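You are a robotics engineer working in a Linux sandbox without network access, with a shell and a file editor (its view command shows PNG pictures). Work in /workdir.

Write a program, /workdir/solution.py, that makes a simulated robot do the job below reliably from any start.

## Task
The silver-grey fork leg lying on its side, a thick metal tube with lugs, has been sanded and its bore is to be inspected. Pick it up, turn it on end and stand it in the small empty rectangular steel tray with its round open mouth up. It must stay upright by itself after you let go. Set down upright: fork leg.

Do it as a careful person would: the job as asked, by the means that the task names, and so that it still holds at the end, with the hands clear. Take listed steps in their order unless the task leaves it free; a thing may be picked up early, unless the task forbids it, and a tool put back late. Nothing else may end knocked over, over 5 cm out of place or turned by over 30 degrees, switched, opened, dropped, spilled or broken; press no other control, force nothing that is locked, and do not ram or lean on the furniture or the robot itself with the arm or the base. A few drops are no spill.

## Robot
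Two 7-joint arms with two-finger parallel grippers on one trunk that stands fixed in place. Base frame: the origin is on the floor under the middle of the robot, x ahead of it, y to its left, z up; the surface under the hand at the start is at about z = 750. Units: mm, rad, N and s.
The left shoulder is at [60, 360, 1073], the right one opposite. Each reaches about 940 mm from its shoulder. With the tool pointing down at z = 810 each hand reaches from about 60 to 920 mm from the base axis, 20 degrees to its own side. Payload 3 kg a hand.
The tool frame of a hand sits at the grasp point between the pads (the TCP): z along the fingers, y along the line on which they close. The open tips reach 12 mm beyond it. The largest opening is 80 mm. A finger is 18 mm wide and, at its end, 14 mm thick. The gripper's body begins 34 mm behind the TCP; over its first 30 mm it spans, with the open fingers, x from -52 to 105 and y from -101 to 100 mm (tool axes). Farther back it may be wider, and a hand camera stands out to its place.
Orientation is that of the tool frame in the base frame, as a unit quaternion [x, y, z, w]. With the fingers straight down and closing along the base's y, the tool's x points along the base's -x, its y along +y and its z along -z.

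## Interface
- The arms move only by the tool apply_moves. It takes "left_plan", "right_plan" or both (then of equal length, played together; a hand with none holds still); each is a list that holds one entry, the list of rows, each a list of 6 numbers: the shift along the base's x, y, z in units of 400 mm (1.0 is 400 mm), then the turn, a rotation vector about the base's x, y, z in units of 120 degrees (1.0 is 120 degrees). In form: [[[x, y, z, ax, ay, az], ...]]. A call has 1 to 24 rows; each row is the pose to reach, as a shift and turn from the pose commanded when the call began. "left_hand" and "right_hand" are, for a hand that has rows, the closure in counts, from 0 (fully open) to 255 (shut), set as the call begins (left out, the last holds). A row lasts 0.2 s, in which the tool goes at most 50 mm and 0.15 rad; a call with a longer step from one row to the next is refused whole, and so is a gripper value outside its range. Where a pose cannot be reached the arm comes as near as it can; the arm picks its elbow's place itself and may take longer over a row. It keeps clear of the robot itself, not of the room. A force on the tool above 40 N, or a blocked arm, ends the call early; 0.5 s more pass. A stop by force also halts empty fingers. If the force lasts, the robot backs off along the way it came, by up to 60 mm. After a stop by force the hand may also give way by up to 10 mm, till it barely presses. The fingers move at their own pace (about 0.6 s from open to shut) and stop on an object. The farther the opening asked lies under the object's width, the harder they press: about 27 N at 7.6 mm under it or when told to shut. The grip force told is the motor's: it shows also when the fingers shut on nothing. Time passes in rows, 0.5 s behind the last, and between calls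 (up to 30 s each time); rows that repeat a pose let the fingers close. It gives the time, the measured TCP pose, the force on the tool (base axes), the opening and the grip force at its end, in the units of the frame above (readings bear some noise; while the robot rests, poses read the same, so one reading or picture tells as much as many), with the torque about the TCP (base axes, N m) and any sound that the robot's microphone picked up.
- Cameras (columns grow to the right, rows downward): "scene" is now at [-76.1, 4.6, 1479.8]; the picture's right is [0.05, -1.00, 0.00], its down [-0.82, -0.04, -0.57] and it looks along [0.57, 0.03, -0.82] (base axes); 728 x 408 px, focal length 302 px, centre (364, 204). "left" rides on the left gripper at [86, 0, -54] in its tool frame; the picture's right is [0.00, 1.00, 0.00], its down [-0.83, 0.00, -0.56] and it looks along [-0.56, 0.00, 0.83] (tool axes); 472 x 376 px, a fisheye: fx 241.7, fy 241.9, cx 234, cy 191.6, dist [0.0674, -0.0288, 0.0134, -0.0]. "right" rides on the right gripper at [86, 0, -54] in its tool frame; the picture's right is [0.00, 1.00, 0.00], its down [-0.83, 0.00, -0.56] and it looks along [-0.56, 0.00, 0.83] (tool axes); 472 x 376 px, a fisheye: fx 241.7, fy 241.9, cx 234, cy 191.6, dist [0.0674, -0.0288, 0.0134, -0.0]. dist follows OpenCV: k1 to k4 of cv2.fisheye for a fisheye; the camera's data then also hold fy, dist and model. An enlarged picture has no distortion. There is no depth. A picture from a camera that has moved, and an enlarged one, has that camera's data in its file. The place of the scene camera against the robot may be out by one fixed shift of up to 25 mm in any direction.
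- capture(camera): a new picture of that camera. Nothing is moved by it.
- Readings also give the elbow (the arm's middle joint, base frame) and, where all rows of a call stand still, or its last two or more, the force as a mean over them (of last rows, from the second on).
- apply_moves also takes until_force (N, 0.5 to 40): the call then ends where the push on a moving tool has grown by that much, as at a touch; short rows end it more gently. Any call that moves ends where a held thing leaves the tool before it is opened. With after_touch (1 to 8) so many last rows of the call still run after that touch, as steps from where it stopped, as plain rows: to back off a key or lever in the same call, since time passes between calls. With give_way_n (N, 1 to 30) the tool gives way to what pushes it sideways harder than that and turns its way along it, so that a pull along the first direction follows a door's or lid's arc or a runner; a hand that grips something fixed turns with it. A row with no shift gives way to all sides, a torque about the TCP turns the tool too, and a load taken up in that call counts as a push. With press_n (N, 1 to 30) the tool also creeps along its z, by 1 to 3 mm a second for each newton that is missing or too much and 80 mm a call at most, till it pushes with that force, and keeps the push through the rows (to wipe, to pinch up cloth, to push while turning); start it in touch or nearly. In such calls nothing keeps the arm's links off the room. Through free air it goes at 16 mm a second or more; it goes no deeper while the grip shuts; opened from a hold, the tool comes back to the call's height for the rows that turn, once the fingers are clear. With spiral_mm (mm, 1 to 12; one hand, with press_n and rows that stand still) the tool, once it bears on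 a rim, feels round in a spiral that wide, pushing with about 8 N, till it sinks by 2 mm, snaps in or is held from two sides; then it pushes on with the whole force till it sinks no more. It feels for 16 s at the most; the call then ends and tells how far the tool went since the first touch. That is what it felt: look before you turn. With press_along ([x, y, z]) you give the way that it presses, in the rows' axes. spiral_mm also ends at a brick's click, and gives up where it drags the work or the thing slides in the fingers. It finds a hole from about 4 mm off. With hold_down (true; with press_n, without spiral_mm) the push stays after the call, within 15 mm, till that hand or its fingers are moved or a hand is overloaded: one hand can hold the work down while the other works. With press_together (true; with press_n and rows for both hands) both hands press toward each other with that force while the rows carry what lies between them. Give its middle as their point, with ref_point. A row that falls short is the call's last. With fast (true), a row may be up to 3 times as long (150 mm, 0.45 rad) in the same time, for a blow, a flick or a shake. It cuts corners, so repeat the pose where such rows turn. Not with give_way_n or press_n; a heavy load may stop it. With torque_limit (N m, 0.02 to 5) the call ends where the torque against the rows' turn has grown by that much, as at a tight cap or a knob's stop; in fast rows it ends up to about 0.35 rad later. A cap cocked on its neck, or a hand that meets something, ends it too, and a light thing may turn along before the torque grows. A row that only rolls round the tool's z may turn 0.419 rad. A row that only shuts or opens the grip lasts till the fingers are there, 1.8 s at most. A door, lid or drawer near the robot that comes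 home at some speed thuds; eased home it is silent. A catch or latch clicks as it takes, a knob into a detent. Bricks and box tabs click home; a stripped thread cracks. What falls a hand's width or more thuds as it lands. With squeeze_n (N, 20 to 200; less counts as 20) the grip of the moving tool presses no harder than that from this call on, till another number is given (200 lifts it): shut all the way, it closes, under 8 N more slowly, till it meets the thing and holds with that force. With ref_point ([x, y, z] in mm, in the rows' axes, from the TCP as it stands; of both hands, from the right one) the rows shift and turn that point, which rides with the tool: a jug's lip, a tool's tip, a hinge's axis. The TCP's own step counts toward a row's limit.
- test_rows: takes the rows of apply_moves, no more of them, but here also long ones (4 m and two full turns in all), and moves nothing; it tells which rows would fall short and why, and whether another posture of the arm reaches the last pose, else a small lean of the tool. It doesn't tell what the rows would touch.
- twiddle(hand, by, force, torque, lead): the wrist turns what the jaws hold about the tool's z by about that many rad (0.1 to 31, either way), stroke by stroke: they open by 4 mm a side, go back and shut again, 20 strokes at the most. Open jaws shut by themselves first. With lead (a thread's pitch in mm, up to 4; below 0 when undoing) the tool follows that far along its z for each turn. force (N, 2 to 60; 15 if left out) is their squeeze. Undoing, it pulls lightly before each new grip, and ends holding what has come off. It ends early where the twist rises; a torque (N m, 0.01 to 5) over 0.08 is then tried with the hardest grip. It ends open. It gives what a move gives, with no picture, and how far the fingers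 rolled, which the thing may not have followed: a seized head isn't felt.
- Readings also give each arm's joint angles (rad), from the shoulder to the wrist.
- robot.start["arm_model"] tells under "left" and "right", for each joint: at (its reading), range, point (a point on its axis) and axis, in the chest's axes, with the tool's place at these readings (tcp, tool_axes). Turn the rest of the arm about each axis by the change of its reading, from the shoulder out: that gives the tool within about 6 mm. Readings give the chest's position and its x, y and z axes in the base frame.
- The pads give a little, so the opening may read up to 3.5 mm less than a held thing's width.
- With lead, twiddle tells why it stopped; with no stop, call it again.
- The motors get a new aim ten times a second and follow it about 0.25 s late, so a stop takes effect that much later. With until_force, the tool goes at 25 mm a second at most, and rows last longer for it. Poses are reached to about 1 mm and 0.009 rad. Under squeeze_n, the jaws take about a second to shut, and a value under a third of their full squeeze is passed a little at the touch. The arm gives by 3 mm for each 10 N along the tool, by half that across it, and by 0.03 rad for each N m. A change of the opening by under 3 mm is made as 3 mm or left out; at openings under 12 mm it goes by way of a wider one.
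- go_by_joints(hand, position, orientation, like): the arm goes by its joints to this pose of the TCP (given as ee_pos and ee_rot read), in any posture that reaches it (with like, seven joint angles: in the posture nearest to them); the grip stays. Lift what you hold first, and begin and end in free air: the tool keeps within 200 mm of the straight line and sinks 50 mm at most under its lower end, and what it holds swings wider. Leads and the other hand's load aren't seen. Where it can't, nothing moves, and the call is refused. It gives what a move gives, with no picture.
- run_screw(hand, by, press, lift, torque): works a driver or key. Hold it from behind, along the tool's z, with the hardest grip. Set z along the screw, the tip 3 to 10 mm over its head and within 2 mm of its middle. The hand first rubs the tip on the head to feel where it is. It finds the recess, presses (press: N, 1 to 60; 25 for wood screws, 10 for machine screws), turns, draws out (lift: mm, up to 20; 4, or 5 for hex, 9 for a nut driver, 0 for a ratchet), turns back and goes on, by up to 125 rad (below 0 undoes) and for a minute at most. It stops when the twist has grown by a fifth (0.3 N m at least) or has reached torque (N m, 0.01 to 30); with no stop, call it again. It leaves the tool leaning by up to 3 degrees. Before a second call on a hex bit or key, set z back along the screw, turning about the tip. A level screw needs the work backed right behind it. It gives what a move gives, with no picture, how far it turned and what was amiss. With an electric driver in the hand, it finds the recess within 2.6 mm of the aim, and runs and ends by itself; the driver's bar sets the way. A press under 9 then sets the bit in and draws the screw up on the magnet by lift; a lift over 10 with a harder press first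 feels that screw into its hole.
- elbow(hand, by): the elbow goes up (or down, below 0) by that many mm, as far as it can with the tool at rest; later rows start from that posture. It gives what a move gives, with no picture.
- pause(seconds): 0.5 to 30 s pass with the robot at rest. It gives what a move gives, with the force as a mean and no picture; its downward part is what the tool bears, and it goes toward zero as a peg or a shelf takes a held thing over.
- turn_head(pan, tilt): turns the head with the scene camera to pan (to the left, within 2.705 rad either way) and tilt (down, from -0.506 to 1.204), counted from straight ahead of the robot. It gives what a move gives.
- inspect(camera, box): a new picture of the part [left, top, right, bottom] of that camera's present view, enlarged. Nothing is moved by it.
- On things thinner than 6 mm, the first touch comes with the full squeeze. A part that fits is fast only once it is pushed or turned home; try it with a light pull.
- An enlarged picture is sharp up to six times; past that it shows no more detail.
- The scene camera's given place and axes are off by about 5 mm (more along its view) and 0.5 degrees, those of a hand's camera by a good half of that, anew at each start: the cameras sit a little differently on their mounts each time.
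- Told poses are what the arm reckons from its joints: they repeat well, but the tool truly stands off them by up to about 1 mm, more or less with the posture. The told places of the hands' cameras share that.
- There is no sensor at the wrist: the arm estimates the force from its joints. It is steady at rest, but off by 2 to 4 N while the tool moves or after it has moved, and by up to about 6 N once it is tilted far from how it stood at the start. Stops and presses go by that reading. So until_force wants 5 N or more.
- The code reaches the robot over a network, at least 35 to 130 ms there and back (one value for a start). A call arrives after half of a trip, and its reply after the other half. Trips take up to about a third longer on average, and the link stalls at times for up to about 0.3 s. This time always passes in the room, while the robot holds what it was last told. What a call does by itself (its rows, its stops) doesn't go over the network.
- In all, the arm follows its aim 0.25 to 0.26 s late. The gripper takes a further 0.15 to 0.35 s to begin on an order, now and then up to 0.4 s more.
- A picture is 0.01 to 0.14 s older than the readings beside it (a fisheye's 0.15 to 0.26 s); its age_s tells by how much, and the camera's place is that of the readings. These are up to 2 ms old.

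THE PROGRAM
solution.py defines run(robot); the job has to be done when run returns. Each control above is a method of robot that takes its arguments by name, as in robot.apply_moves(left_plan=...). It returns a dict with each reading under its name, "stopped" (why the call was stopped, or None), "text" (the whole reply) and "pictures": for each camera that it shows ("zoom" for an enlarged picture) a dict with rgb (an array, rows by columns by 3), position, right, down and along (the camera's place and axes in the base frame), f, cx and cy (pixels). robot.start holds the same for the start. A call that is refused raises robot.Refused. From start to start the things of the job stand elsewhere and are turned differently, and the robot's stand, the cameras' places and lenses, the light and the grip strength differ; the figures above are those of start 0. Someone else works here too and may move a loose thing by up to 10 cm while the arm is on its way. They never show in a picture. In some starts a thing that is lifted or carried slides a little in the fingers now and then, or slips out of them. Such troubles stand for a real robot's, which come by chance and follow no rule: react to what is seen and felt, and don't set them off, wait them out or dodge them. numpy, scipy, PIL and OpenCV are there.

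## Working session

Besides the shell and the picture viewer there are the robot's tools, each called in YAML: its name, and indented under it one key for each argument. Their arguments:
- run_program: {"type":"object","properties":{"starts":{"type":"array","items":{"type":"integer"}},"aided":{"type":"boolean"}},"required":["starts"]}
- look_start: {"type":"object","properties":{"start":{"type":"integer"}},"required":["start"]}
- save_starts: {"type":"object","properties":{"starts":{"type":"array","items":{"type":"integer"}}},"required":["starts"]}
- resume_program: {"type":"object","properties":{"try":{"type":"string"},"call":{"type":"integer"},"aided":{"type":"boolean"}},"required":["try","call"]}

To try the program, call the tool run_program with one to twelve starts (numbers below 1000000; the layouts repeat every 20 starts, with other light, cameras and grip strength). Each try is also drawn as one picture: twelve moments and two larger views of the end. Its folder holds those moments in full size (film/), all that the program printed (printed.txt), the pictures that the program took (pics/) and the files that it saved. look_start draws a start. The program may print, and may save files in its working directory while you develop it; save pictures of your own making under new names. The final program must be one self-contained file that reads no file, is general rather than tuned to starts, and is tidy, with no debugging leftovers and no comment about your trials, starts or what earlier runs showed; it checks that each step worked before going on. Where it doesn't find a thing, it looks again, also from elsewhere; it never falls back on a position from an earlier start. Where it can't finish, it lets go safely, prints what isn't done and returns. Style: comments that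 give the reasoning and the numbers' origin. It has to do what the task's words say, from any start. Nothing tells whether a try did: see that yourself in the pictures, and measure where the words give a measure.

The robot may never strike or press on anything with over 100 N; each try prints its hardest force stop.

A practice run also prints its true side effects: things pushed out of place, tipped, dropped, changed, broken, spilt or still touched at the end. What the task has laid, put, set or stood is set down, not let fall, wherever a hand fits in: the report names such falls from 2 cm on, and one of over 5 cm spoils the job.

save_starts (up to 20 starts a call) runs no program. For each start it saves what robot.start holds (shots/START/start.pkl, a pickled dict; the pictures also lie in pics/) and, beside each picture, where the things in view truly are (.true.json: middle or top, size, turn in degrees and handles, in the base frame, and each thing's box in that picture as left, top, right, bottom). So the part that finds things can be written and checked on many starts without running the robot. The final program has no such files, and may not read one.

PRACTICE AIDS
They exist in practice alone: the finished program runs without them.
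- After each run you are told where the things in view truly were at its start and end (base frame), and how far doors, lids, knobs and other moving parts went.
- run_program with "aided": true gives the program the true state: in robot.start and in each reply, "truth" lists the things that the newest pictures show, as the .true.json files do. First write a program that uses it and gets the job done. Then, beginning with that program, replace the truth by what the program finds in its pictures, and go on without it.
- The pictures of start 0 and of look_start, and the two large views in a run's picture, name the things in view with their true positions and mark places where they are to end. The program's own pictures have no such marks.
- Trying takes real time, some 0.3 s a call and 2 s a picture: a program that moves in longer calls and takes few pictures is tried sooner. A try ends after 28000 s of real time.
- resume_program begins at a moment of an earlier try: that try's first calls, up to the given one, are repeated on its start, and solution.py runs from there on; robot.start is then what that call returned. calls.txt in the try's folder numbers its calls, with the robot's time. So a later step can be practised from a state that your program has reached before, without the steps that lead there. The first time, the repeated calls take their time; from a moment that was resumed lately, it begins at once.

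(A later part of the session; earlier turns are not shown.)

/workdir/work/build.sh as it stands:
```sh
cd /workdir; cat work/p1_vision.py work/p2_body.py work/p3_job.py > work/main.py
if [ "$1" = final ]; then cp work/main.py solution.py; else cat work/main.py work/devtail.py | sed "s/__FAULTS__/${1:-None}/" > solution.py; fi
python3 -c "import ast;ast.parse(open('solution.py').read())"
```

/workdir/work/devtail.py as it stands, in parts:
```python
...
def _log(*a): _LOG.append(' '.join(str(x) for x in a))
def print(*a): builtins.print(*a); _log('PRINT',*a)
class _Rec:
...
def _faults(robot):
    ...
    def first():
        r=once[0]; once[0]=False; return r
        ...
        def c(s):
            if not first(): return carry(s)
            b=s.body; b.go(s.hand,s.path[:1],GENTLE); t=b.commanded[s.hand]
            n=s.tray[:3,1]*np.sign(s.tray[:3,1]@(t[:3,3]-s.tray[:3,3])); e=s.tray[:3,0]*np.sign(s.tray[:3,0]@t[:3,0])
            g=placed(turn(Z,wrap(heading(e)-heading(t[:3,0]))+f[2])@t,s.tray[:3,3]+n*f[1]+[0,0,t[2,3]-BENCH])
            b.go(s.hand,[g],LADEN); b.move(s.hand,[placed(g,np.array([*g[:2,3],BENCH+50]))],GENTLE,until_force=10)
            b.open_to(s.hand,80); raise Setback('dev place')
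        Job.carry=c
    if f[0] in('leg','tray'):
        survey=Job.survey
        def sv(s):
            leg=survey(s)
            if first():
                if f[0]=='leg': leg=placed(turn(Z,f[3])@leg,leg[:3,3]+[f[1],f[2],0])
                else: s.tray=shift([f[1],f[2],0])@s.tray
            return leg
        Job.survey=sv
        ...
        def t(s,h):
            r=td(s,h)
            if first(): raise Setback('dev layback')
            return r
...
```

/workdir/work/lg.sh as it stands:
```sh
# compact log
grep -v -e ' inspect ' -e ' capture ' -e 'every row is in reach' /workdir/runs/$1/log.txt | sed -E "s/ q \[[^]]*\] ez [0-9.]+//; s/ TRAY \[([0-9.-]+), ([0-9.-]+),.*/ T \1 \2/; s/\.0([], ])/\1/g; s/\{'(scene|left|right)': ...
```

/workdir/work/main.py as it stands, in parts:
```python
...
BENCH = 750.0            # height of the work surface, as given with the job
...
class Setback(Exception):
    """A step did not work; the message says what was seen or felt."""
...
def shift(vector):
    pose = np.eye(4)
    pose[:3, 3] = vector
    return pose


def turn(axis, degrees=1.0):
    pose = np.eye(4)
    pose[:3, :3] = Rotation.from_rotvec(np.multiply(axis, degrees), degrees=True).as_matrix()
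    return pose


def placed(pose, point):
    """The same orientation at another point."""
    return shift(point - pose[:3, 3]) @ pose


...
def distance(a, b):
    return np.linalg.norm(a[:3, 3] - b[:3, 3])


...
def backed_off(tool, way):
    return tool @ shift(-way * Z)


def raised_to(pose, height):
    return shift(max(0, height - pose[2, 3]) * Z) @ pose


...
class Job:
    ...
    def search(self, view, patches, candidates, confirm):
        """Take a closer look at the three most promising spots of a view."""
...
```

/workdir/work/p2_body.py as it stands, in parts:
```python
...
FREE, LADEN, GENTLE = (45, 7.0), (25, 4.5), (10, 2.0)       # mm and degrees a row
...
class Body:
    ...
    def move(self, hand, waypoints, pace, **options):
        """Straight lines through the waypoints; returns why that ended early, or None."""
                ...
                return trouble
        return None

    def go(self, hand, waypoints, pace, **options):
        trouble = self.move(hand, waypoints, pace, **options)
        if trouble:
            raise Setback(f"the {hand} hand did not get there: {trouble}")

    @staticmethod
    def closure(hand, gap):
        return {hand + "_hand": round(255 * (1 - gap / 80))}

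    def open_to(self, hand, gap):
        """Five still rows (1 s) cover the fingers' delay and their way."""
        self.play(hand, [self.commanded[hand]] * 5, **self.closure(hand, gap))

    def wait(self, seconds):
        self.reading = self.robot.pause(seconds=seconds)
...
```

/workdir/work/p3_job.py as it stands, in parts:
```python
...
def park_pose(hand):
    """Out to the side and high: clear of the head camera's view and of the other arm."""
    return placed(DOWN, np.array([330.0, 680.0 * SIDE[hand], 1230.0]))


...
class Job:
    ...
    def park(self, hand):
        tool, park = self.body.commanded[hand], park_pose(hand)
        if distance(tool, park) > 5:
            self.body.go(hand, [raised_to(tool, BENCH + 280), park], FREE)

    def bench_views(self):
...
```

run_program:
  starts: [1000,1001,1002,1003,1004,1005,1006,1007,1008,1009,1010,1011]
  aided: true

```text
start 1000: the program ran to its end; ended at 74 s after 40 calls; force stops 0; side effects: none; picture: runs/012_start1000/film.png
truly, at the start (base frame, mm): fork leg middle [775.0, 146.0, 772.0], turned -103.0 degrees; small steel tray top [490.0, -219.0, 754.0], turned -15.0 degrees; small steel tray middle [490.0, -219.0, 766.0], turned -15.0 degrees; 14 mm socket middle [722.0, 419.0, 769.0], turned -90.0 degrees; wrench battery middle [742.0, -409.0, 784.0], turned -133.0 degrees; red screwdriver middle [677.0, 480.0, 770.0], turned -32.0 degrees; emery cloth strip middle [864.0, 55.0, 757.0], its own corners [[798.0, 98.0, 757.0], [906.0, -8.0, 756.0], [927.0, 9.0, 757.0], [819.0, 116.0, 757.0]], 100% lying open; round red rag middle [871.0, 44.0, 753.0], its own corners [[777.0, 88.0, 753.0], [829.0, -47.0, 753.0], [961.0, 2.0, 753.0], [915.0, 137.0, 753.0]],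 100% lying open; blue pliers middle [773.0, 492.0, 764.0], turned 16.0 degrees; club hammer middle [812.0, 557.0, 789.0], turned -163.0 degrees; blue pliers handle middle [750.0, 507.0, 763.0], turned to 0.0 degrees (shut 0.0, open 30.0); T-handle socket wrench middle [788.0, 477.0, 765.0], turned -149.0 degrees
truly, at the end (base frame, mm): fork leg middle [492.0, -219.0, 916.0], turned -100.0 degrees; small steel tray top [490.0, -219.0, 754.0], turned -15.0 degrees; small steel tray middle [490.0, -219.0, 766.0], turned -15.0 degrees; wrench battery middle [742.0, -409.0, 784.0], turned -133.0 degrees; emery cloth strip middle [864.0, 55.0, 757.0], its own corners [[798.0, 98.0, 757.0], [906.0, -8.0, 756.0], [927.0, 9.0, 757.0], [819.0, 116.0, 757.0]], 100% lying open; round red rag middle [871.0, 44.0, 753.0], its own corners [[777.0, 88.0, 753.0], [829.0, -47.0, 753.0], [961.0, 2.0, 753.0], [915.0, 137.0, 753.0]], 100% lying open; wrench battery release key middle [713.0, -456.0, 783.0], turned to -0.0 degrees (shut 0.0, open 12.0)
truly, parts that move: blue pliers handle turns from 0 (shut) to 30 (open) degrees: 0 at the start, 0 to 0 on the way, 0 at the end; wrench battery release key turns from 0 (shut) to 12 (open) degrees: -0 at the start, -0 to -0 on the way, -0 at the end; wrench trigger slides from 0 (shut) to 7 (open) mm: -0 at the start, -0 to -0 on the way, -0 at the end
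The fork leg stands upright in the tray, mouth up.

start 1001: the program ran to its end; ended at 113 s after 61 calls; force stops 0; side effects: none; picture: runs/012_start1001/film.png
truly, at the start (base frame, mm): fork leg middle [775.0, 96.0, 772.0], turned -103.0 degrees; small steel tray top [500.0, -391.0, 754.0], turned 151.0 degrees; small steel tray middle [500.0, -391.0, 766.0], turned 151.0 degrees; wrench battery release key middle [713.0, -506.0, 783.0], turned to -0.0 degrees (shut 0.0, open 12.0); wrench battery middle [742.0, -460.0, 784.0], turned -133.0 degrees; wrench trigger middle [805.0, -552.0, 783.0], slid to -0.0 (shut 0.0, open 7.0); 14 mm socket middle [722.0, 368.0, 769.0], turned -90.0 degrees; impact wrench middle [813.0, -550.0, 783.0], turned -133.0 degrees; wrench anvil middle [784.0, -664.0, 781.0], turned to 0.0 degrees (shut 0.0, open 360.0); emery cloth strip middle [864.0, 5.0, 757.0], its own corners [[798.0, 48.0, 757.0], [906.0, -59.0, 756.0], [927.0, -41.0, 757.0], [819.0, 66.0, 757.0]], 100% lying open; red screwdriver middle [677.0, 430.0, 770.0], turned -32.0 degrees; round red rag middle [871.0, -6.0, 753.0], its own corners [[777.0, 38.0, 753.0], [829.0, -97.0, 753.0], [961.0, -48.0, 753.0], [915.0, 87.0, 753.0]], 100% lying open; blue pliers middle [773.0, 442.0, 764.0], turned 16.0 degrees; club hammer middle [812.0, 507.0, 789.0], turned -163.0 degrees
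truly, at the end (base frame, mm): fork leg middle [499.0, -390.0, 916.0], turned -114.0 degrees; small steel tray top [500.0, -391.0, 754.0], turned 151.0 degrees; small steel tray middle [500.0, -391.0, 766.0], turned 151.0 degrees; wrench battery middle [742.0, -460.0, 784.0], turned -133.0 degrees; wrench battery release key middle [713.0, -506.0, 783.0], turned to -0.0 degrees (shut 0.0, open 12.0); wrench trigger middle [805.0, -552.0, 783.0], slid to -0.0 (shut 0.0, open 7.0); wrench direction switch middle [833.0, -547.0, 783.0], slid to 0.0 (shut 0.0, open 3.0); impact wrench middle [813.0, -550.0, 783.0], turned -133.0 degrees
truly, parts that move: wrench battery release key turns from 0 (shut) to 12 (open) degrees: -0 at the start, -0 to -0 on the way, -0 at the end; wrench trigger slides from 0 (shut) to 7 (open) mm: -0 at the start, -0 to -0 on the way, -0 at the end; wrench anvil turns from 0 (shut) to 360 (open) degrees: 0 at the start, 0 to 0 on the way, 0 at the end; blue pliers handle turns from 0 (shut) to 30 (open) degrees: 0 at the start, 0 to 0 on the way, 0 at the end; wrench direction switch slides from 0 (shut) to 3 (open) mm: 0 at the start, 0 to 0 on the way, 0 at the end
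Setback: the left hand did not get there: stopped in row 8 (left hand): the held thing left the tool; the commanded pose is now the measured one
The fork leg stands upright in the tray, mouth up.

start 1002: the program ran to its end; ended at 74 s after 39 calls; force stops 0; side effects: none; picture: runs/012_start1002/film.png
truly, at the start (base frame, mm): fork leg middle [775.0, 196.0, 772.0], turned -103.0 degrees; small steel tray top [456.0, -54.0, 754.0], turned 1.0 degrees; small steel tray middle [456.0, -54.0, 766.0], turned 1.0 degrees; wrench battery middle [742.0, -360.0, 784.0], turned -133.0 degrees; red screwdriver middle [677.0, 530.0, 770.0], turned -32.0 degrees; 14 mm socket middle [723.0, 468.0, 769.0], turned -90.0 degrees
truly, at the end (base frame, mm): fork leg middle [455.0, -53.0, 916.0], turned -86.0 degrees; small steel tray top [456.0, -54.0, 754.0], turned 1.0 degrees; small steel tray middle [456.0, -54.0, 766.0], turned 1.0 degrees
truly, parts that move: blue pliers handle turns from 0 (shut) to 30 (open) degrees: 0 at the start, 0 to 0 on the way, 0 at the end
The fork leg stands upright in the tray, mouth up.

start 1003: the program ran to its end; ended at 73 s after 39 calls; force stops 0; side effects: none; picture: runs/012_start1003/film.png
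truly, at the start (base frame, mm): fork leg middle [775.0, 146.0, 772.0], turned -103.0 degrees; small steel tray top [532.0, -312.0, 754.0], turned -10.0 degrees; small steel tray middle [532.0, -312.0, 766.0], turned -10.0 degrees; wrench battery release key middle [713.0, -456.0, 783.0], turned to -0.0 degrees (shut 0.0, open 12.0); wrench battery middle [742.0, -409.0, 784.0], turned -133.0 degrees; wrench trigger middle [805.0, -502.0, 783.0], slid to -0.0 (shut 0.0, open 7.0); impact wrench middle [813.0, -500.0, 783.0], turned -133.0 degrees; 14 mm socket middle [722.0, 419.0, 769.0], turned -90.0 degrees; wrench anvil middle [784.0, -614.0, 781.0], turned to 0.0 degrees (shut 0.0, open 360.0); emery cloth strip middle [864.0, 55.0, 757.0], its own corners [[798.0, 98.0, 757.0], [906.0, -8.0, 756.0], [927.0, 9.0, 757.0], [819.0, 116.0, 757.0]], 100% lying open; round red rag middle [871.0, 44.0, 753.0], its own corners [[777.0, 88.0, 753.0], [829.0, -47.0, 753.0], [961.0, 2.0, 753.0], [915.0, 137.0, 753.0]], 100% lying open; red screwdriver middle [677.0, 480.0, 770.0], turned -32.0 degrees
truly, at the end (base frame, mm): fork leg middle [531.0, -311.0, 916.0], turned -107.0 degrees; small steel tray top [532.0, -312.0, 754.0], turned -10.0 degrees; small steel tray middle [532.0, -312.0, 766.0], turned -10.0 degrees; wrench battery middle [742.0, -409.0, 784.0], turned -133.0 degrees; wrench battery release key middle [713.0, -456.0, 783.0], turned to -0.0 degrees (shut 0.0, open 12.0); wrench trigger middle [805.0, -502.0, 783.0], slid to -0.0 (shut 0.0, open 7.0); wrench direction switch middle [833.0, -497.0, 783.0], slid to 0.0 (shut 0.0, open 3.0); emery cloth strip middle [864.0, 55.0, 757.0], its own corners [[798.0, 98.0, 757.0], [906.0, -8.0, 756.0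], [927.0, 9.0, 757.0], [819.0, 116.0, 757.0]], 100% lying open; round red rag middle [871.0, 44.0, 753.0], its own corners [[777.0, 88.0, 753.0], [829.0, -47.0, 753.0], [961.0, 2.0, 753.0], [915.0, 137.0, 753.0]], 100% lying open; impact wrench middle [813.0, -500.0, 783.0], turned -133.0 degrees
truly, parts that move: wrench battery release key turns from 0 (shut) to 12 (open) degrees: -0 at the start, -0 to -0 on the way, -0 at the end; wrench trigger slides from 0 (shut) to 7 (open) mm: -0 at the start, -0 to -0 on the way, -0 at the end; wrench anvil turns from 0 (shut) to 360 (open) degrees: 0 at the start, 0 to 0 on the way, 0 at the end; blue pliers handle turns from 0 (shut) to 30 (open) degrees: 0 at the start, 0 to 0 on the way, 0 at the end; wrench direction switch slides from 0 (shut) to 3 (open) mm: 0 at the start, 0 to 0 on the way, 0 at the end
The fork leg stands upright in the tray, mouth up.

start 1004: the program ran to its end; ended at 152 s after 82 calls; force stops 0; side effects: none; picture: runs/012_start1004/film.png
truly, at the start (base frame, mm): fork leg middle [775.0, 146.0, 772.0], turned -103.0 degrees; small steel tray top [518.0, -348.0, 754.0], turned -24.0 degrees; small steel tray middle [518.0, -348.0, 766.0], turned -24.0 degrees; wrench battery middle [742.0, -410.0, 784.0], turned -133.0 degrees; emery cloth strip middle [864.0, 55.0, 757.0], its own corners [[798.0, 98.0, 757.0], [906.0, -9.0, 756.0], [927.0, 9.0, 757.0], [819.0, 116.0, 757.0]], 100% lying open; wrench battery release key middle [713.0, -456.0, 783.0], turned to -0.0 degrees (shut 0.0, open 12.0); round red rag middle [871.0, 44.0, 753.0], its own corners [[777.0, 88.0, 753.0], [829.0, -47.0, 753.0], [961.0, 2.0, 753.0], [915.0, 137.0, 753.0]], 100%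 lying open; 14 mm socket middle [723.0, 418.0, 769.0], turned -90.0 degrees; red screwdriver middle [677.0, 480.0, 770.0], turned -32.0 degrees; blue pliers middle [773.0, 492.0, 764.0], turned 16.0 degrees; wrench trigger middle [805.0, -502.0, 783.0], slid to -0.0 (shut 0.0, open 7.0); T-handle socket wrench middle [788.0, 477.0, 765.0], turned -149.0 degrees; wrench direction switch middle [833.0, -497.0, 783.0], slid to 0.0 (shut 0.0, open 3.0); blue pliers handle middle [750.0, 507.0, 763.0], turned to 0.0 degrees (shut 0.0, open 30.0); club hammer middle [812.0, 557.0, 789.0], turned -163.0 degrees; impact wrench middle [813.0, -500.0, 783.0], turned -133.0 degrees
truly, at the end (base frame, mm): fork leg middle [518.0, -347.0, 916.0], turned -112.0 degrees; small steel tray top [518.0, -348.0, 754.0], turned -24.0 degrees; small steel tray middle [518.0, -348.0, 766.0], turned -24.0 degrees; wrench battery middle [742.0, -410.0, 784.0], turned -133.0 degrees; wrench battery release key middle [713.0, -456.0, 783.0], turned to -0.0 degrees (shut 0.0, open 12.0); wrench trigger middle [805.0, -502.0, 783.0], slid to -0.0 (shut 0.0, open 7.0); wrench direction switch middle [833.0, -497.0, 783.0], slid to 0.0 (shut 0.0, open 3.0); impact wrench middle [813.0, -500.0, 783.0], turned -133.0 degrees
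truly, parts that move: wrench battery release key turns from 0 (shut) to 12 (open) degrees: -0 at the start, -0 to -0 on the way, -0 at the end; wrench trigger slides from 0 (shut) to 7 (open) mm: -0 at the start, -0 to -0 on the way, -0 at the end; wrench direction switch slides from 0 (shut) to 3 (open) mm: 0 at the start, 0 to 0 on the way, 0 at the end; blue pliers handle turns from 0 (shut) to 30 (open) degrees: 0 at the start, 0 to 0 on the way, 0 at the end; wrench anvil turns from 0 (shut) to 360 (open) degrees: 0 at the start, 0 to 0 on the way, 0 at the end
Setback: the left hand did not get there: stopped in row 5 (left hand): the held thing left the tool; the commanded pose is now the measured one
Setback: the left hand did not get there: stopped in row 6 (left hand): the held thing left the tool; the commanded pose is now the measured one
The fork leg stands upright in the tray, mouth up.

start 1005: the program ran to its end; ended at 74 s after 39 calls; force stops 0; side effects: none; picture: runs/012_start1005/film.png
truly, at the start (base frame, mm): fork leg middle [825.0, 146.0, 772.0], turned -103.0 degrees; small steel tray top [567.0, -273.0, 754.0], turned 80.0 degrees; small steel tray middle [567.0, -273.0, 766.0], turned 80.0 degrees; wrench battery middle [792.0, -409.0, 784.0], turned -133.0 degrees; wrench battery release key middle [763.0, -456.0, 783.0], turned to -0.0 degrees (shut 0.0, open 12.0); 14 mm socket middle [772.0, 419.0, 769.0], turned -90.0 degrees; red screwdriver middle [727.0, 480.0, 770.0], turned -32.0 degrees; impact wrench middle [863.0, -500.0, 783.0], turned -133.0 degrees
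truly, at the end (base frame, mm): fork leg middle [568.0, -271.0, 916.0], turned -104.0 degrees; small steel tray top [567.0, -273.0, 754.0], turned 80.0 degrees; small steel tray middle [567.0, -273.0, 766.0], turned 80.0 degrees; wrench battery middle [792.0, -409.0, 784.0], turned -133.0 degrees; wrench battery release key middle [763.0, -456.0, 783.0], turned to -0.0 degrees (shut 0.0, open 12.0); emery cloth strip middle [914.0, 55.0, 757.0], its own corners [[848.0, 98.0, 757.0], [956.0, -8.0, 756.0], [977.0, 9.0, 757.0], [869.0, 116.0, 757.0]], 100% lying open; round red rag middle [921.0, 44.0, 753.0], its own corners [[827.0, 88.0, 753.0], [879.0, -47.0, 753.0], [1011.0, 2.0, 753.0], [965.0, 137.0, 753.0]], 100% lying open
truly, parts that move: wrench battery release key turns from 0 (shut) to 12 (open) degrees: -0 at the start, -0 to -0 on the way, -0 at the end; blue pliers handle turns from 0 (shut) to 30 (open) degrees: 0 at the start, 0 to 0 on the way, 0 at the end; wrench trigger slides from 0 (shut) to 7 (open) mm: -0 at the start, -0 to -0 on the way, -0 at the end; wrench direction switch slides from 0 (shut) to 3 (open) mm: 0 at the start, 0 to 0 on the way, 0 at the end
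The fork leg stands upright in the tray, mouth up.

start 1006: the program ran to its end; ended at 146 s after 81 calls; force stops 0; side effects: none; picture: runs/012_start1006/film.png
truly, at the start (base frame, mm): fork leg middle [725.0, 96.0, 772.0], turned -103.0 degrees; small steel tray top [451.0, -53.0, 754.0], turned 28.0 degrees; 14 mm socket middle [672.0, 368.0, 769.0], turned -90.0 degrees; red screwdriver middle [627.0, 430.0, 770.0], turned -32.0 degrees; small steel tray middle [451.0, -53.0, 766.0], turned 28.0 degrees; club hammer middle [762.0, 507.0, 789.0], turned -163.0 degrees; blue pliers middle [723.0, 442.0, 764.0], turned 16.0 degrees; ratchet handle middle [679.0, 522.0, 804.0], turned -165.0 degrees; blue pliers handle middle [700.0, 457.0, 763.0], turned to 0.0 degrees (shut 0.0, open 30.0); T-handle socket wrench middle [738.0, 427.0, 765.0], turned -149.0 degrees; tool tray middle [744.0, 473.0, 775.0], turned -143.0 degrees; 17 mm spanner middle [703.0, 527.0, 756.0], turned -145.0 degrees; wrench battery middle [692.0, -460.0, 784.0], turned -133.0 degrees; yellow pliers middle [754.0, 521.0, 762.0], turned 20.0 degrees; 14 mm spanner middle [747.0, 497.0, 756.0], turned -144.0 degrees; 12 mm spanner middle [769.0, 469.0, 756.0], turned -142.0 degrees
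truly, at the end (base frame, mm): fork leg middle [453.0, -51.0, 916.0], turned -87.0 degrees; small steel tray top [451.0, -53.0, 754.0], turned 28.0 degrees; small steel tray middle [451.0, -53.0, 766.0], turned 28.0 degrees; emery cloth strip middle [814.0, 5.0, 757.0], its own corners [[748.0, 48.0, 757.0], [856.0, -59.0, 756.0], [877.0, -41.0, 757.0], [769.0, 66.0, 757.0]], 100% lying open; round red rag middle [821.0, -6.0, 753.0], its own corners [[727.0, 37.0, 753.0], [779.0, -97.0, 753.0], [911.0, -48.0, 753.0], [865.0, 87.0, 753.0]], 100% lying open
truly, parts that move: blue pliers handle turns from 0 (shut) to 30 (open) degrees: 0 at the start, 0 to 0 on the way, 0 at the end
Setback: the left hand did not get there: stopped in row 5 (left hand): the held thing left the tool; the commanded pose is now the measured one
Setback: the left hand did not get there: stopped in row 10 (left hand): the held thing left the tool; the commanded pose is now the measured one
The fork leg stands upright in the tray, mouth up.

start 1007: the program ran to its end; ended at 73 s after 39 calls; force stops 0; side effects: none; picture: runs/012_start1007/film.png
truly, at the start (base frame, mm): fork leg middle [725.0, 96.0, 772.0], turned -103.0 degrees; small steel tray top [433.0, -349.0, 754.0], turned 12.0 degrees; small steel tray middle [433.0, -349.0, 766.0], turned 12.0 degrees; wrench battery middle [692.0, -460.0, 784.0], turned -133.0 degrees; wrench battery release key middle [663.0, -506.0, 783.0], turned to -0.0 degrees (shut 0.0, open 12.0); wrench trigger middle [755.0, -552.0, 783.0], slid to -0.0 (shut 0.0, open 7.0); impact wrench middle [763.0, -550.0, 783.0], turned -133.0 degrees; wrench anvil middle [734.0, -664.0, 781.0], turned to 0.0 degrees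 (shut 0.0, open 360.0); 14 mm socket middle [672.0, 368.0, 769.0], turned -90.0 degrees; emery cloth strip middle [814.0, 5.0, 757.0], its own corners [[748.0, 48.0, 757.0], [856.0, -59.0, 756.0], [877.0, -41.0, 757.0], [769.0, 66.0, 757.0]], 100% lying open; round red rag middle [821.0, -6.0, 753.0], its own corners [[727.0, 38.0, 753.0], [779.0, -97.0, 753.0], [911.0, -48.0, 753.0], [865.0, 87.0, 753.0]], 100% lying open
truly, at the end (base frame, mm): fork leg middle [434.0, -348.0, 916.0], turned -114.0 degrees; small steel tray top [433.0, -349.0, 754.0], turned 12.0 degrees; small steel tray middle [433.0, -349.0, 766.0], turned 12.0 degrees; wrench battery middle [692.0, -460.0, 784.0], turned -133.0 degrees; wrench battery release key middle [663.0, -506.0, 783.0], turned to -0.0 degrees (shut 0.0, open 12.0); wrench trigger middle [755.0, -552.0, 783.0], slid to -0.0 (shut 0.0, open 7.0); emery cloth strip middle [814.0, 5.0, 757.0], its own corners [[748.0, 48.0, 757.0], [856.0, -59.0, 756.0], [877.0, -41.0, 757.0], [769.0, 66.0, 757.0]], 100% lying open; round red rag middle [821.0, -6.0, 753.0], its own corners [[727.0, 38.0, 753.0], [779.0, -97.0, 753.0], [911.0, -48.0, 753.0], [865.0, 87.0, 753.0]], 100% lying open
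truly, parts that move: wrench battery release key turns from 0 (shut) to 12 (open) degrees: -0 at the start, -0 to -0 on the way, -0 at the end; wrench trigger slides from 0 (shut) to 7 (open) mm: -0 at the start, -0 to -0 on the way, -0 at the end; wrench anvil turns from 0 (shut) to 360 (open) degrees: 0 at the start, 0 to 0 on the way, 0 at the end; blue pliers handle turns from 0 (shut) to 30 (open) degrees: 0 at the start, 0 to 0 on the way, 0 at the end; wrench direction switch slides from 0 (shut) to 3 (open) mm: 0 at the start, 0 to 0 on the way, 0 at the end
The fork leg stands upright in the tray, mouth up.

start 1008: the program ran to its end; ended at 71 s after 39 calls; force stops 0; side effects: none; picture: runs/012_start1008/film.png
truly, at the start (base frame, mm): fork leg middle [825.0, 146.0, 772.0], turned -103.0 degrees; small steel tray top [548.0, -158.0, 754.0], turned 74.0 degrees; small steel tray middle [548.0, -158.0, 766.0], turned 74.0 degrees; wrench battery middle [792.0, -410.0, 784.0], turned -133.0 degrees; wrench battery release key middle [763.0, -456.0, 783.0], turned to -0.0 degrees (shut 0.0, open 12.0); red screwdriver middle [727.0, 480.0, 770.0], turned -32.0 degrees; 14 mm socket middle [773.0, 418.0, 769.0], turned -90.0 degrees
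truly, at the end (base frame, mm): fork leg middle [546.0, -156.0, 916.0], turned -95.0 degrees; small steel tray top [548.0, -158.0, 754.0], turned 74.0 degrees; small steel tray middle [548.0, -158.0, 766.0], turned 74.0 degrees; emery cloth strip middle [914.0, 55.0, 757.0], its own corners [[848.0, 98.0, 757.0], [956.0, -9.0, 756.0], [977.0, 9.0, 757.0], [869.0, 116.0, 757.0]], 100% lying open; round red rag middle [921.0, 44.0, 753.0], its own corners [[827.0, 88.0, 753.0], [879.0, -47.0, 753.0], [1011.0, 2.0, 753.0], [965.0, 137.0, 753.0]], 100% lying open
truly, parts that move: wrench battery release key turns from 0 (shut) to 12 (open) degrees: -0 at the start, -0 to -0 on the way, -0 at the end; blue pliers handle turns from 0 (shut) to 30 (open) degrees: 0 at the start, 0 to 0 on the way, 0 at the end
The fork leg stands upright in the tray, mouth up.

start 1009: the program ran to its end; ended at 108 s after 60 calls; force stops 0; side effects: none; picture: runs/012_start1009/film.png
truly, at the start (base frame, mm): fork leg middle [725.0, 146.0, 772.0], turned -103.0 degrees; small steel tray top [534.0, -186.0, 754.0], turned -89.0 degrees; small steel tray middle [534.0, -186.0, 766.0], turned -89.0 degrees; wrench battery middle [692.0, -409.0, 784.0], turned -133.0 degrees; wrench trigger middle [755.0, -502.0, 783.0], slid to -0.0 (shut 0.0, open 7.0); impact wrench middle [763.0, -500.0, 783.0], turned -133.0 degrees; 14 mm socket middle [672.0, 419.0, 769.0], turned -90.0 degrees; red screwdriver middle [627.0, 480.0, 770.0], turned -32.0 degrees; round red rag middle [821.0, 44.0, 753.0], its own corners [[727.0, 88.0, 753.0], [779.0, -47.0, 753.0], [911.0, 2.0, 753.0], [865.0, 137.0, 753.0]], 100% lying open; emery cloth strip middle [814.0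, 55.0, 757.0], its own corners [[748.0, 98.0, 757.0], [856.0, -8.0, 756.0], [877.0, 9.0, 757.0], [769.0, 116.0, 757.0]], 100% lying open; wrench anvil middle [734.0, -614.0, 781.0], turned to 0.0 degrees (shut 0.0, open 360.0)
truly, at the end (base frame, mm): fork leg middle [533.0, -186.0, 916.0], turned -97.0 degrees; small steel tray top [534.0, -186.0, 754.0], turned -89.0 degrees; small steel tray middle [534.0, -186.0, 766.0], turned -89.0 degrees; emery cloth strip middle [814.0, 55.0, 757.0], its own corners [[748.0, 98.0, 757.0], [856.0, -8.0, 756.0], [877.0, 9.0, 757.0], [769.0, 116.0, 757.0]], 100% lying open; round red rag middle [821.0, 44.0, 753.0], its own corners [[727.0, 88.0, 753.0], [779.0, -47.0, 753.0], [911.0, 2.0, 753.0], [865.0, 137.0, 753.0]], 100% lying open; wrench battery middle [692.0, -409.0, 784.0], turned -133.0 degrees; wrench battery release key middle [663.0, -456.0, 783.0], turned to -0.0 degrees (shut 0.0, open 12.0)
truly, parts that move: wrench trigger slides from 0 (shut) to 7 (open) mm: -0 at the start, -0 to -0 on the way, -0 at the end; wrench anvil turns from 0 (shut) to 360 (open) degrees: 0 at the start, 0 to 0 on the way, 0 at the end; blue pliers handle turns from 0 (shut) to 30 (open) degrees: 0 at the start, 0 to 0 on the way, 0 at the end; wrench battery release key turns from 0 (shut) to 12 (open) degrees: -0 at the start, -0 to -0 on the way, -0 at the end
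Setback: the left hand did not get there: stopped in row 6 (left hand): the held thing left the tool; the commanded pose is now the measured one
The fork leg stands upright in the tray, mouth up.

start 1010: the program ran to its end; ended at 71 s after 39 calls; force stops 0; side effects: none; picture: runs/012_start1010/film.png
truly, at the start (base frame, mm): fork leg middle [775.0, 146.0, 772.0], turned -103.0 degrees; small steel tray top [525.0, -104.0, 754.0], turned -28.0 degrees; small steel tray middle [525.0, -104.0, 766.0], turned -28.0 degrees; wrench battery middle [742.0, -410.0, 784.0], turned -133.0 degrees
truly, at the end (base frame, mm): fork leg middle [526.0, -103.0, 916.0], turned -88.0 degrees; small steel tray top [525.0, -104.0, 754.0], turned -28.0 degrees; small steel tray middle [525.0, -104.0, 766.0], turned -28.0 degrees; emery cloth strip middle [864.0, 55.0, 757.0], its own corners [[798.0, 98.0, 757.0], [906.0, -9.0, 756.0], [927.0, 9.0, 757.0], [819.0, 116.0, 757.0]], 100% lying open; round red rag middle [871.0, 44.0, 753.0], its own corners [[777.0, 88.0, 753.0], [829.0, -47.0, 753.0], [961.0, 2.0, 753.0], [915.0, 137.0, 753.0]], 100% lying open
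truly, parts that move: blue pliers handle turns from 0 (shut) to 30 (open) degrees: 0 at the start, 0 to 0 on the way, 0 at the end; wrench battery release key turns from 0 (shut) to 12 (open) degrees: -0 at the start, -0 to -0 on the way, -0 at the end
The fork leg stands upright in the tray, mouth up.

start 1011: the program ran to its end; ended at 155 s after 98 calls; force stops 0; side effects: none; picture: runs/012_start1011/film.png
truly, at the start (base frame, mm): fork leg middle [825.0, 146.0, 772.0], turned -103.0 degrees; small steel tray top [595.0, 19.0, 754.0], turned -9.0 degrees; small steel tray middle [595.0, 19.0, 766.0], turned -9.0 degrees; 14 mm socket middle [772.0, 419.0, 769.0], turned -90.0 degrees; red screwdriver middle [727.0, 480.0, 770.0], turned -32.0 degrees; club hammer middle [862.0, 557.0, 789.0], turned -163.0 degrees; blue pliers middle [823.0, 492.0, 764.0], turned 16.0 degrees; blue pliers handle middle [800.0, 507.0, 763.0], turned to 0.0 degrees (shut 0.0, open 30.0); ratchet handle middle [779.0, 572.0, 804.0], turned -165.0 degrees; T-handle socket wrench middle [838.0, 477.0, 765.0], turned -149.0 degrees
truly, at the end (base frame, mm): fork leg middle [595.0, 20.0, 916.0], turned -79.0 degrees; small steel tray top [595.0, 19.0, 754.0], turned -9.0 degrees; small steel tray middle [595.0, 19.0, 766.0], turned -9.0 degrees; emery cloth strip middle [914.0, 55.0, 757.0], its own corners [[848.0, 98.0, 757.0], [956.0, -8.0, 756.0], [977.0, 9.0, 757.0], [869.0, 116.0, 757.0]], 100% lying open; round red rag middle [921.0, 44.0, 753.0], its own corners [[827.0, 88.0, 753.0], [879.0, -47.0, 753.0], [1011.0, 2.0, 753.0], [965.0, 137.0, 753.0]], 100% lying open
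truly, parts that move: blue pliers handle turns from 0 (shut) to 30 (open) degrees: 0 at the start, 0 to 0 on the way, 0 at the end
Setback: the left hand did not get there: stopped in row 5 (left hand): the held thing left the tool; the commanded pose is now the measured one
Setback: the left hand did not get there: the arm fell short of its aim
Setback: the left hand did not get there: stopped in row 8 (left hand): the held thing left the tool; the commanded pose is now the measured one
Setback: the left hand did not get there: the arm fell short of its aim
Setback: the left hand did not get there: the arm fell short of its aim
The fork leg stands upright in the tray, mouth up.
```

```bash
cd /workdir/work && sh lg.sh 012_start1011 | cut -c1-170 | grep -v "^ *best\|^ *match" ; for s in 1000 1001 1002 1003 1004 1005 1006 1007 1008 1009 1010; do echo $s $(grep "'left_hand': 255" ../runs/012_start$s/log.txt | head -1 | sed -E 's/.*(gap [0-9.]+ [0-9.]+).*/\1/'); done; grep -h "left the tool" ../runs/012_*/log.txt | grep -v PRINT | sed -E "s/ q \[[^]]*\] ez [0-9.]+//; s/stopped in//; s/\(left.*is now//" | cut -c1-200
```

```text
1 left 13 t 3.9 [331, 679.3, 1229.8] Fz -1.1 gap 80.1 0 LEG [825, 146, 772] -103 tilt 89 T 595 19.0
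2 right 15 t 8.2 [330.5, -679.8, 1230.4] Fz -0.2 gap 80.1 0 LEG [825, 146, 772] -103 tilt 89
10 left 17 {'left_hand': 45} t 26 [736.1, 131.6, 960] Fz -0.7 gap 66 0.1 LEG [825, 146, 772] -103 tilt 89 T 595 19.0
13 left 14 t 33.2 [825.7, 134, 827.6] Fz 2.4 gap 66 0 LEG [825, 146, 772] -103 tilt 89 T 595 19.0
15 left 2 t 35.1 [821.8, 132.5, 813] Fz 1.5 gap 66 0 LEG [825, 146, 772] -103 tilt 89 T 595 19.0
16 left 4 {'until_force': 10} t 37.2 [821.7, 131.1, 772.1] Fz 0.6 gap 66 0.1 LEG [825, 146, 772] -103 tilt 89 T 595 19.0
18 left 5 {'left_hand': 255} t 39.5 [821.7, 131, 772.2] Fz 0.6 gap 38.9 44.3 LEG [825, 146, 772] -103 tilt 89 T 595 19.0
19 left 10 t 40.9 [821.8, 131.6, 819.8] Fz -0.3 gap 1.3 0.1 stopped in row 5 (left hand): the held thing left the tool; the commanded p LEG [825, 146, 772] -102 tilt 89 T
PRINT Setback: the left hand did not get there: stopped in row 5 (left hand): the held thing left the tool; the commanded pose is now the measured one
20 pause LEG [825, 146, 772] -102 tilt 89 T 595 19.0
21 left 5 {'left_hand': 45} t 45 [821.7, 131.7, 819.7] Fz -0.7 gap 65.8 0 LEG [825, 146, 772] -102 tilt 89 T 595 19.0
22 left 8 t 47.3 [821.9, 133.3, 900.2] Fz 1.8 gap 65.8 0 LEG [825, 146, 772] -102 tilt 89 T 595 19.0
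23 left 20 t 48.6 [819.7, 133.7, 1019] Fz 1.4 gap 65.8 0 LEG [825, 146, 772] -102 tilt 89 T 595 19.0
PRINT Setback: the left hand did not get there: the arm fell short of its aim
24 pause LEG [825, 146, 772] -102 tilt 89 T 595 19.0
25 left 8 t 51.1 [817.9, 135, 1028.2] Fz 1.5 gap 65.8 0 LEG [825, 146, 772] -102 tilt 89 T 595 19.0
26 left 18 t 55.9 [329.6, 679.3, 1229.6] Fz 0.8 gap 65.8 0 LEG [825, 146, 772] -102 tilt 89
34 left 17 {'left_hand': 45} t 67.8 [735, 128.9, 961.2] Fz 1.4 gap 65.8 0 LEG [825, 146, 772] -102 tilt 89 T 595 19.0
37 left 14 t 74.5 [823.2, 131, 835.3] Fz 0.6 gap 65.8 0.1 LEG [825, 146, 772] -102 tilt 89 T 595 19.0
39 left 3 t 76 [823, 130.4, 812.4] Fz -0.2 gap 65.8 0.2 LEG [825, 146, 772] -102 tilt 89 T 595 19.0
40 left 4 {'until_force': 10} t 78.2 [822.4, 129.7, 772.1] Fz 1.2 gap 65.8 0 LEG [825, 146, 772] -102 tilt 89 T 595 19.0
42 left 5 {'left_hand': 255} t 80.2 [822.4, 129.6, 772.2] Fz 1.5 gap 38.9 44.5 LEG [826, 146, 772] -103 tilt 89 T 595 19.0
43 left 11 t 82.2 [823.3, 128.8, 845.2] Fz 0.2 gap 4.8 0 stopped in row 8 (left hand): the held thing left the tool; the commanded p LEG [837, 139, 772] -97 tilt 89 T 595
PRINT Setback: the left hand did not get there: stopped in row 8 (left hand): the held thing left the tool; the commanded pose is now the measured one
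44 pause LEG [837, 139, 772] -97 tilt 89 T 595 19.0
45 left 5 {'left_hand': 45} t 85.9 [823.4, 128.8, 845.1] Fz 0.5 gap 66.2 0.1 LEG [837, 139, 772] -97 tilt 89 T 595 19.0
46 left 9 t 88.2 [824, 131.2, 924.5] Fz -0.1 gap 66.2 0 LEG [837, 139, 772] -97 tilt 89 T 595 19.0
47 left 20 t 89.4 [822.7, 131.4, 997] Fz 0.4 gap 66.2 0.1 LEG [837, 139, 772] -97 tilt 89 T 595 19.0
PRINT Setback: the left hand did not get there: the arm fell short of its aim
48 pause LEG [837, 139, 772] -97 tilt 89 T 595 19.0
49 left 8 t 91.8 [821, 132.4, 1006.5] Fz 1.1 gap 66.2 0 LEG [837, 139, 772] -97 tilt 89 T 595 19.0
50 left 18 t 92.6 [818.6, 132.8, 1016.3] Fz 0.1 gap 66.2 0.1 LEG [837, 139, 772] -97 tilt 89 T 595 19.0
PRINT Setback: the left hand did not get there: the arm fell short of its aim
51 pause LEG [837, 139, 772] -97 tilt 89 T 595 19.0
52 left 8 t 95.1 [817.1, 134.3, 1026] Fz -0.6 gap 66.2 0 LEG [837, 139, 772] -97 tilt 89 T 595 19.0
53 left 18 t 99.6 [329.4, 679.6, 1230.6] Fz -2.2 gap 66.2 0 LEG [837, 139, 772] -97 tilt 89
60 test_rows left hand would fall short: row 3 (row 3: the arm is stretched; short by 33 mm and 0 rad; another posture of the arm reaches the last pose)
61 test_rows left hand would fall short: row 3 (row 3: the arm is stretched; short by 33 mm and 0 rad; another posture of the arm reaches the last pose)
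62 test_rows left hand would fall short: row 3 (row 3: the arm is stretched; short by 33 mm and 0 rad; another posture of the arm reaches the last pose)
63 test_rows left hand would fall short: row 2, 3, 4, 5 (row 2: the arm is stretched; short by 69 mm and 0.576 rad; another posture of the arm reaches the last p
65 left 16 {'left_hand': 45} t 111.1 [715.7, 121.3, 1010.1] Fz 0.8 gap 66.2 0 LEG [837, 139, 772] -97 tilt 89 T 595 19.0
67 test_rows left hand would fall short: row 2, 3, 4 (row 2: the arm is stretched; short by 5 mm and 0.035 rad; another posture of the arm reaches the last pose)
68 test_rows left hand would fall short: row 2, 3, 4 (row 2: the arm is stretched; short by 5 mm and 0.035 rad; another posture of the arm reaches the last pose)
69 test_rows left hand would fall short: row 2, 3, 4 (row 2: the arm is stretched; short by 5 mm and 0.035 rad; another posture of the arm reaches the last pose)
70 test_rows left hand would fall short: row 2, 3, 4, 5 (row 2: the arm is stretched; short by 71 mm and 0.576 rad; another posture of the arm reaches the last p
72 left 14 t 117.5 [825.9, 125.1, 835.5] Fz -1 gap 66.2 0 LEG [837, 139, 772] -97 tilt 89 T 595 19.0
74 left 3 t 118.8 [830.2, 124.6, 815.2] Fz 1.6 gap 66.2 0.1 LEG [837, 139, 772] -97 tilt 89 T 595 19.0
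75 left 5 {'until_force': 10} t 121 [837.2, 122.5, 776.1] Fz -0.3 gap 66.2 0 LEG [837, 139, 772] -97 tilt 89 T 595 19.0
77 left 5 {'left_hand': 255} t 123 [836.7, 121.6, 776.5] Fz 0.9 gap 38.9 44.4 LEG [839, 139, 773] -10 tilt 89 T 595 19.0
78 left 11 t 126 [836.7, 122.2, 879.3] Fz -8.6 gap 38.9 43.9 LEG [839, 139, 875] -13 tilt 89 T 595 19.0
80 left 24 t 132.4 [589.4, 22.1, 998.6] Fz -5.4 gap 38.9 43.3 LEG [591, 18, 982] -79 tilt 1 T 595 19.0
85 left 7 t 137.7 [593.7, 23.1, 946.4] Fz -3.6 gap 38.9 43.5 LEG [595, 19, 930] -79 tilt 0 T 595 19.0
89 left 11 {'until_force': 6} t 143.2 [593.7, 23.2, 933.1] Fz -2.9 gap 38.9 43.8 stopped in row 8 (left hand): the force on the tool changed by as much as w LEG [595, 19,
93 left 5 {'left_hand': 0} t 148.5 [593.8, 23.1, 933.2] Fz 1.4 gap 79.9 0 LEG [595, 20, 916] -79 tilt 0 T 595 19.0
94 left 5 t 150.1 [585.9, 62.5, 933.1] Fz 1.4 gap 79.9 0.1 LEG [595, 20, 916] -79 tilt 0 T 595 19.0
95 left 4 t 151.4 [571.3, 140.9, 932.8] Fz 0.2 gap 79.9 0 LEG [595, 20, 916] -79 tilt 0 T 595 19.0
96 pause LEG [595, 20, 916] -79 tilt 0 T 595 19.0
PRINT The fork leg stands upright in the tray, mouth up.
cpu 37.216703886
1000 gap 38.9 39.3
1001 gap 39.2 27.2
1002 gap 38.9 43.3
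1003 gap 39.0 29.9
1004 gap 38.9 40.6
1005 gap 38.9 42.9
1006 gap 39.0 27.1
1007 gap 39.0 32.9
1008 gap 39.1 31.1
1009 gap 38.8 41.4
1010 gap 38.8 44.9
19 left 11  t 43.6 [771.1, 81.7, 838.4] Fz 0.5 gap 0.0 16.6  row 8 (left hand): the held thing left the tool; the commanded p LEG [778.0, 95.0, 772.0] -101.0 tilt 89
19 left 10  t 41.0 [771.5, 132.9, 816.3] Fz -1.1 gap 0.0 32.2  row 5 (left hand): the held thing left the tool; the commanded p LEG [774.0, 146.0, 772.0] -102.0 tilt 89
40 left 10  t 82.0 [772.2, 132.2, 831.4] Fz -0.5 gap 0.0 26.2  row 6 (left hand): the held thing left the tool; the commanded p LEG [775.0, 144.0, 772.0] -104.0 tilt 89
19 left 10  t 39.7 [722.7, 81.4, 819.4] Fz 1.2 gap 0.0 17.9  row 5 (left hand): the held thing left the tool; the commanded p LEG [727.0, 96.0, 772.0] -103.0 tilt 89 TRAY [451.0, -53.0, 766.0]
40 left 10  t 78.8 [724.8, 81.6, 872.1] Fz -0.6 gap 0.0 21.1  row 10 (left hand): the held thing left the tool; the commanded  LEG [711.0, 90.0, 772.0] -114.0 tilt 89 TRAY [451.0, -53.0, 766.0]
19 left 10  t 39.2 [720.9, 132.2, 831.1] Fz 1.7 gap 0.0 7.7  row 6 (left hand): the held thing left the tool; the commanded p LEG [724.0, 143.0, 772.0] -102.0 tilt 89 TRAY [534.0, -186.0, 766.0]
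19 left 10  t 40.9 [821.8, 131.6, 819.8] Fz -0.3 gap 1.3 0.1  row 5 (left hand): the held thing left the tool; the commanded p LEG [825.0, 146.0, 772.0] -102.0 tilt 89 TRAY [595.0, 19.0, 766.0]
43 left 11  t 82.2 [823.3, 128.8, 845.2] Fz 0.2 gap 4.8 0.0  row 8 (left hand): the held thing left the tool; the commanded p LEG [837.0, 139.0, 772.0] -97.0 tilt 89 TRAY [595.0, 19.0, 766.0]
```

```bash
cd /workdir/work && cat > moved.py <<'EOF'
import glob,re,sys
for f in sorted(glob.glob('../runs/%s_*/log.txt'%sys.argv[1])):
    L=[];T=[]
    for line in open(f):
        m=re.search(r'TRAY (\[[^]]*\])',line)
        if m and m[1] not in T: T.append(m[1])
    for line in open(f):
        if "_hand': 255" in line: break
        m=re.search(r'LEG (\[[^]]*\])',line)
        if m and m[1] not in L: L.append(m[1])
    if len(L)>1 or len(T)>1: print(f,L,T)
EOF
python3 moved.py '0[01][0-9]'; grep -h "best" ../runs/012_*/log.txt | awk '{print $NF}' | sort | uniq -c; for k in lying_leg_near fit measure_held standing_leg_near tray_near; do echo $k $(grep -h "best.* $k" ../runs/012_*/log.txt | sed -E 's/ *best \[([^]]*)\].*/\1/' | awk '{print $1}' | sort -n | sed -n '1,4p;$p' | tr '\n' ' '); done; grep -h cpu ../runs/012_*/log.txt | tr '\n' ' '
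```

```text
../runs/010_start0/log.txt ['[775.0, 146.0, 772.0]'] ['[490.0, -219.0, 766.0]', '[489.0, -220.0, 766.0]']
../runs/010_start1/log.txt ['[775.0, 96.0, 772.0]'] ['[500.0, -391.0, 766.0]', '[499.0, -390.0, 766.0]']
../runs/010_start3/log.txt ['[775.0, 146.0, 772.0]'] ['[532.0, -312.0, 766.0]', '[544.0, -314.0, 766.0]']
../runs/010_start6/log.txt ['[725.0, 96.0, 772.0]'] ['[451.0, -53.0, 766.0]', '[461.0, -50.0, 766.0]', '[757.0, 172.0, 766.0]', '[768.0, 184.0, 766.0]', '[768.0, 182.0, 766.0]']
     96 fit
     40 lying_leg_near
     36 measure_held
     12 standing_leg_near
     68 tray_near
lying_leg_near 0.74 0.75 0.76 0.76 0.86
fit 0.55 0.56 0.56 0.57 0.76
measure_held 0.56 0.56 0.58 0.58 0.69
standing_leg_near 0.59 0.59 0.6 0.6 0.66
tray_near 0.74 0.74 0.75 0.75 0.98
cpu 24.598301063 cpu 30.579775831 cpu 24.599785332 cpu 24.575676538 cpu 37.135937256 cpu 23.639812415999998 cpu 38.632496434 cpu 24.215245854000003 cpu 22.244372181 cpu 29.901147497 cpu 23.371927822 cpu 37.216703886 
```

```bash
cd /workdir/work && python3 - <<'EOF'
def rep(a,b):
    global s
    assert s.count(a)==1,a
    s=s.replace(a,b)
s=open('p3_job.py').read()
rep('''        tool, park = self.body.commanded[hand], park_pose(hand)
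        if distance(tool, park) > 5:
            self.body.go(hand, [raised_to(tool, BENCH + 280), park], FREE)
''','''        """Up out of the clutter, slanting homeward since a stretched arm cannot rise straight, and away."""
        tool, park = self.body.commanded[hand], park_pose(hand)
        if distance(tool, park) > 5:
            clear = raised_to(shift(0.2 * (park - tool)[:3, 3]) @ tool, BENCH + 280)
            if self.body.move(hand, [clear, park], FREE):
                self.body.unwind_to(hand, park)
''')
open('p3_job.py','w').write(s)
s=open('p2_body.py').read()
rep('''    @staticmethod
    def closure''','''    def unwind_to(self, hand, pose):
        """Go by the joints, into a posture like the first: for when no straight line leads there."""
        self.reading = self.robot.go_by_joints(hand=hand, position=pose[:3, 3].tolist(),
                                               orientation=Rotation.from_matrix(pose[:3, :3]).as_quat().tolist(),
                                               like=list(self.robot.start[hand + "_joint angles"]))
        self.commanded[hand] = self.tool(hand)

    @staticmethod
    def closure''')
open('p2_body.py','w').write(s)
s=open('devtail.py').read()
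rep("    if f[0] in('leg','tray'):","""    if f[0]=='joints':
        carry=Job.carry
        def c(s):
            if not first(): return carry(s)
            b=s.body; b.open_to(s.hand,66); s.held=None; b.go(s.hand,[backed_off(b.commanded[s.hand],150)],FREE); t=b.commanded[s.hand]
            b.move(s.hand,[placed(turn(Z,a)@t,t[:3,3]+[-150,0,50]) for a in (0,-50,-100)],FREE)
            b.unwind_to(s.hand,park_pose(s.hand)); _log('unwound',b.reading['text'][:400]); raise Setback('dev joints')
        Job.carry=c
    if f[0] in('leg','tray'):""")
open('devtail.py','w').write(s)
EOF
sh build.sh "{(490,-219):('place',135,0),(532,-312):('place',130,12),(500,-391):('drop',2),(456,-54):('drop',3),(567,-273):('leg',60,-70,25),(548,-158):('late',30,0),(534,-186):('layback',),(525,-104):('joints',),(595,19):('drop',1)}"
```

```text
(no output)
```

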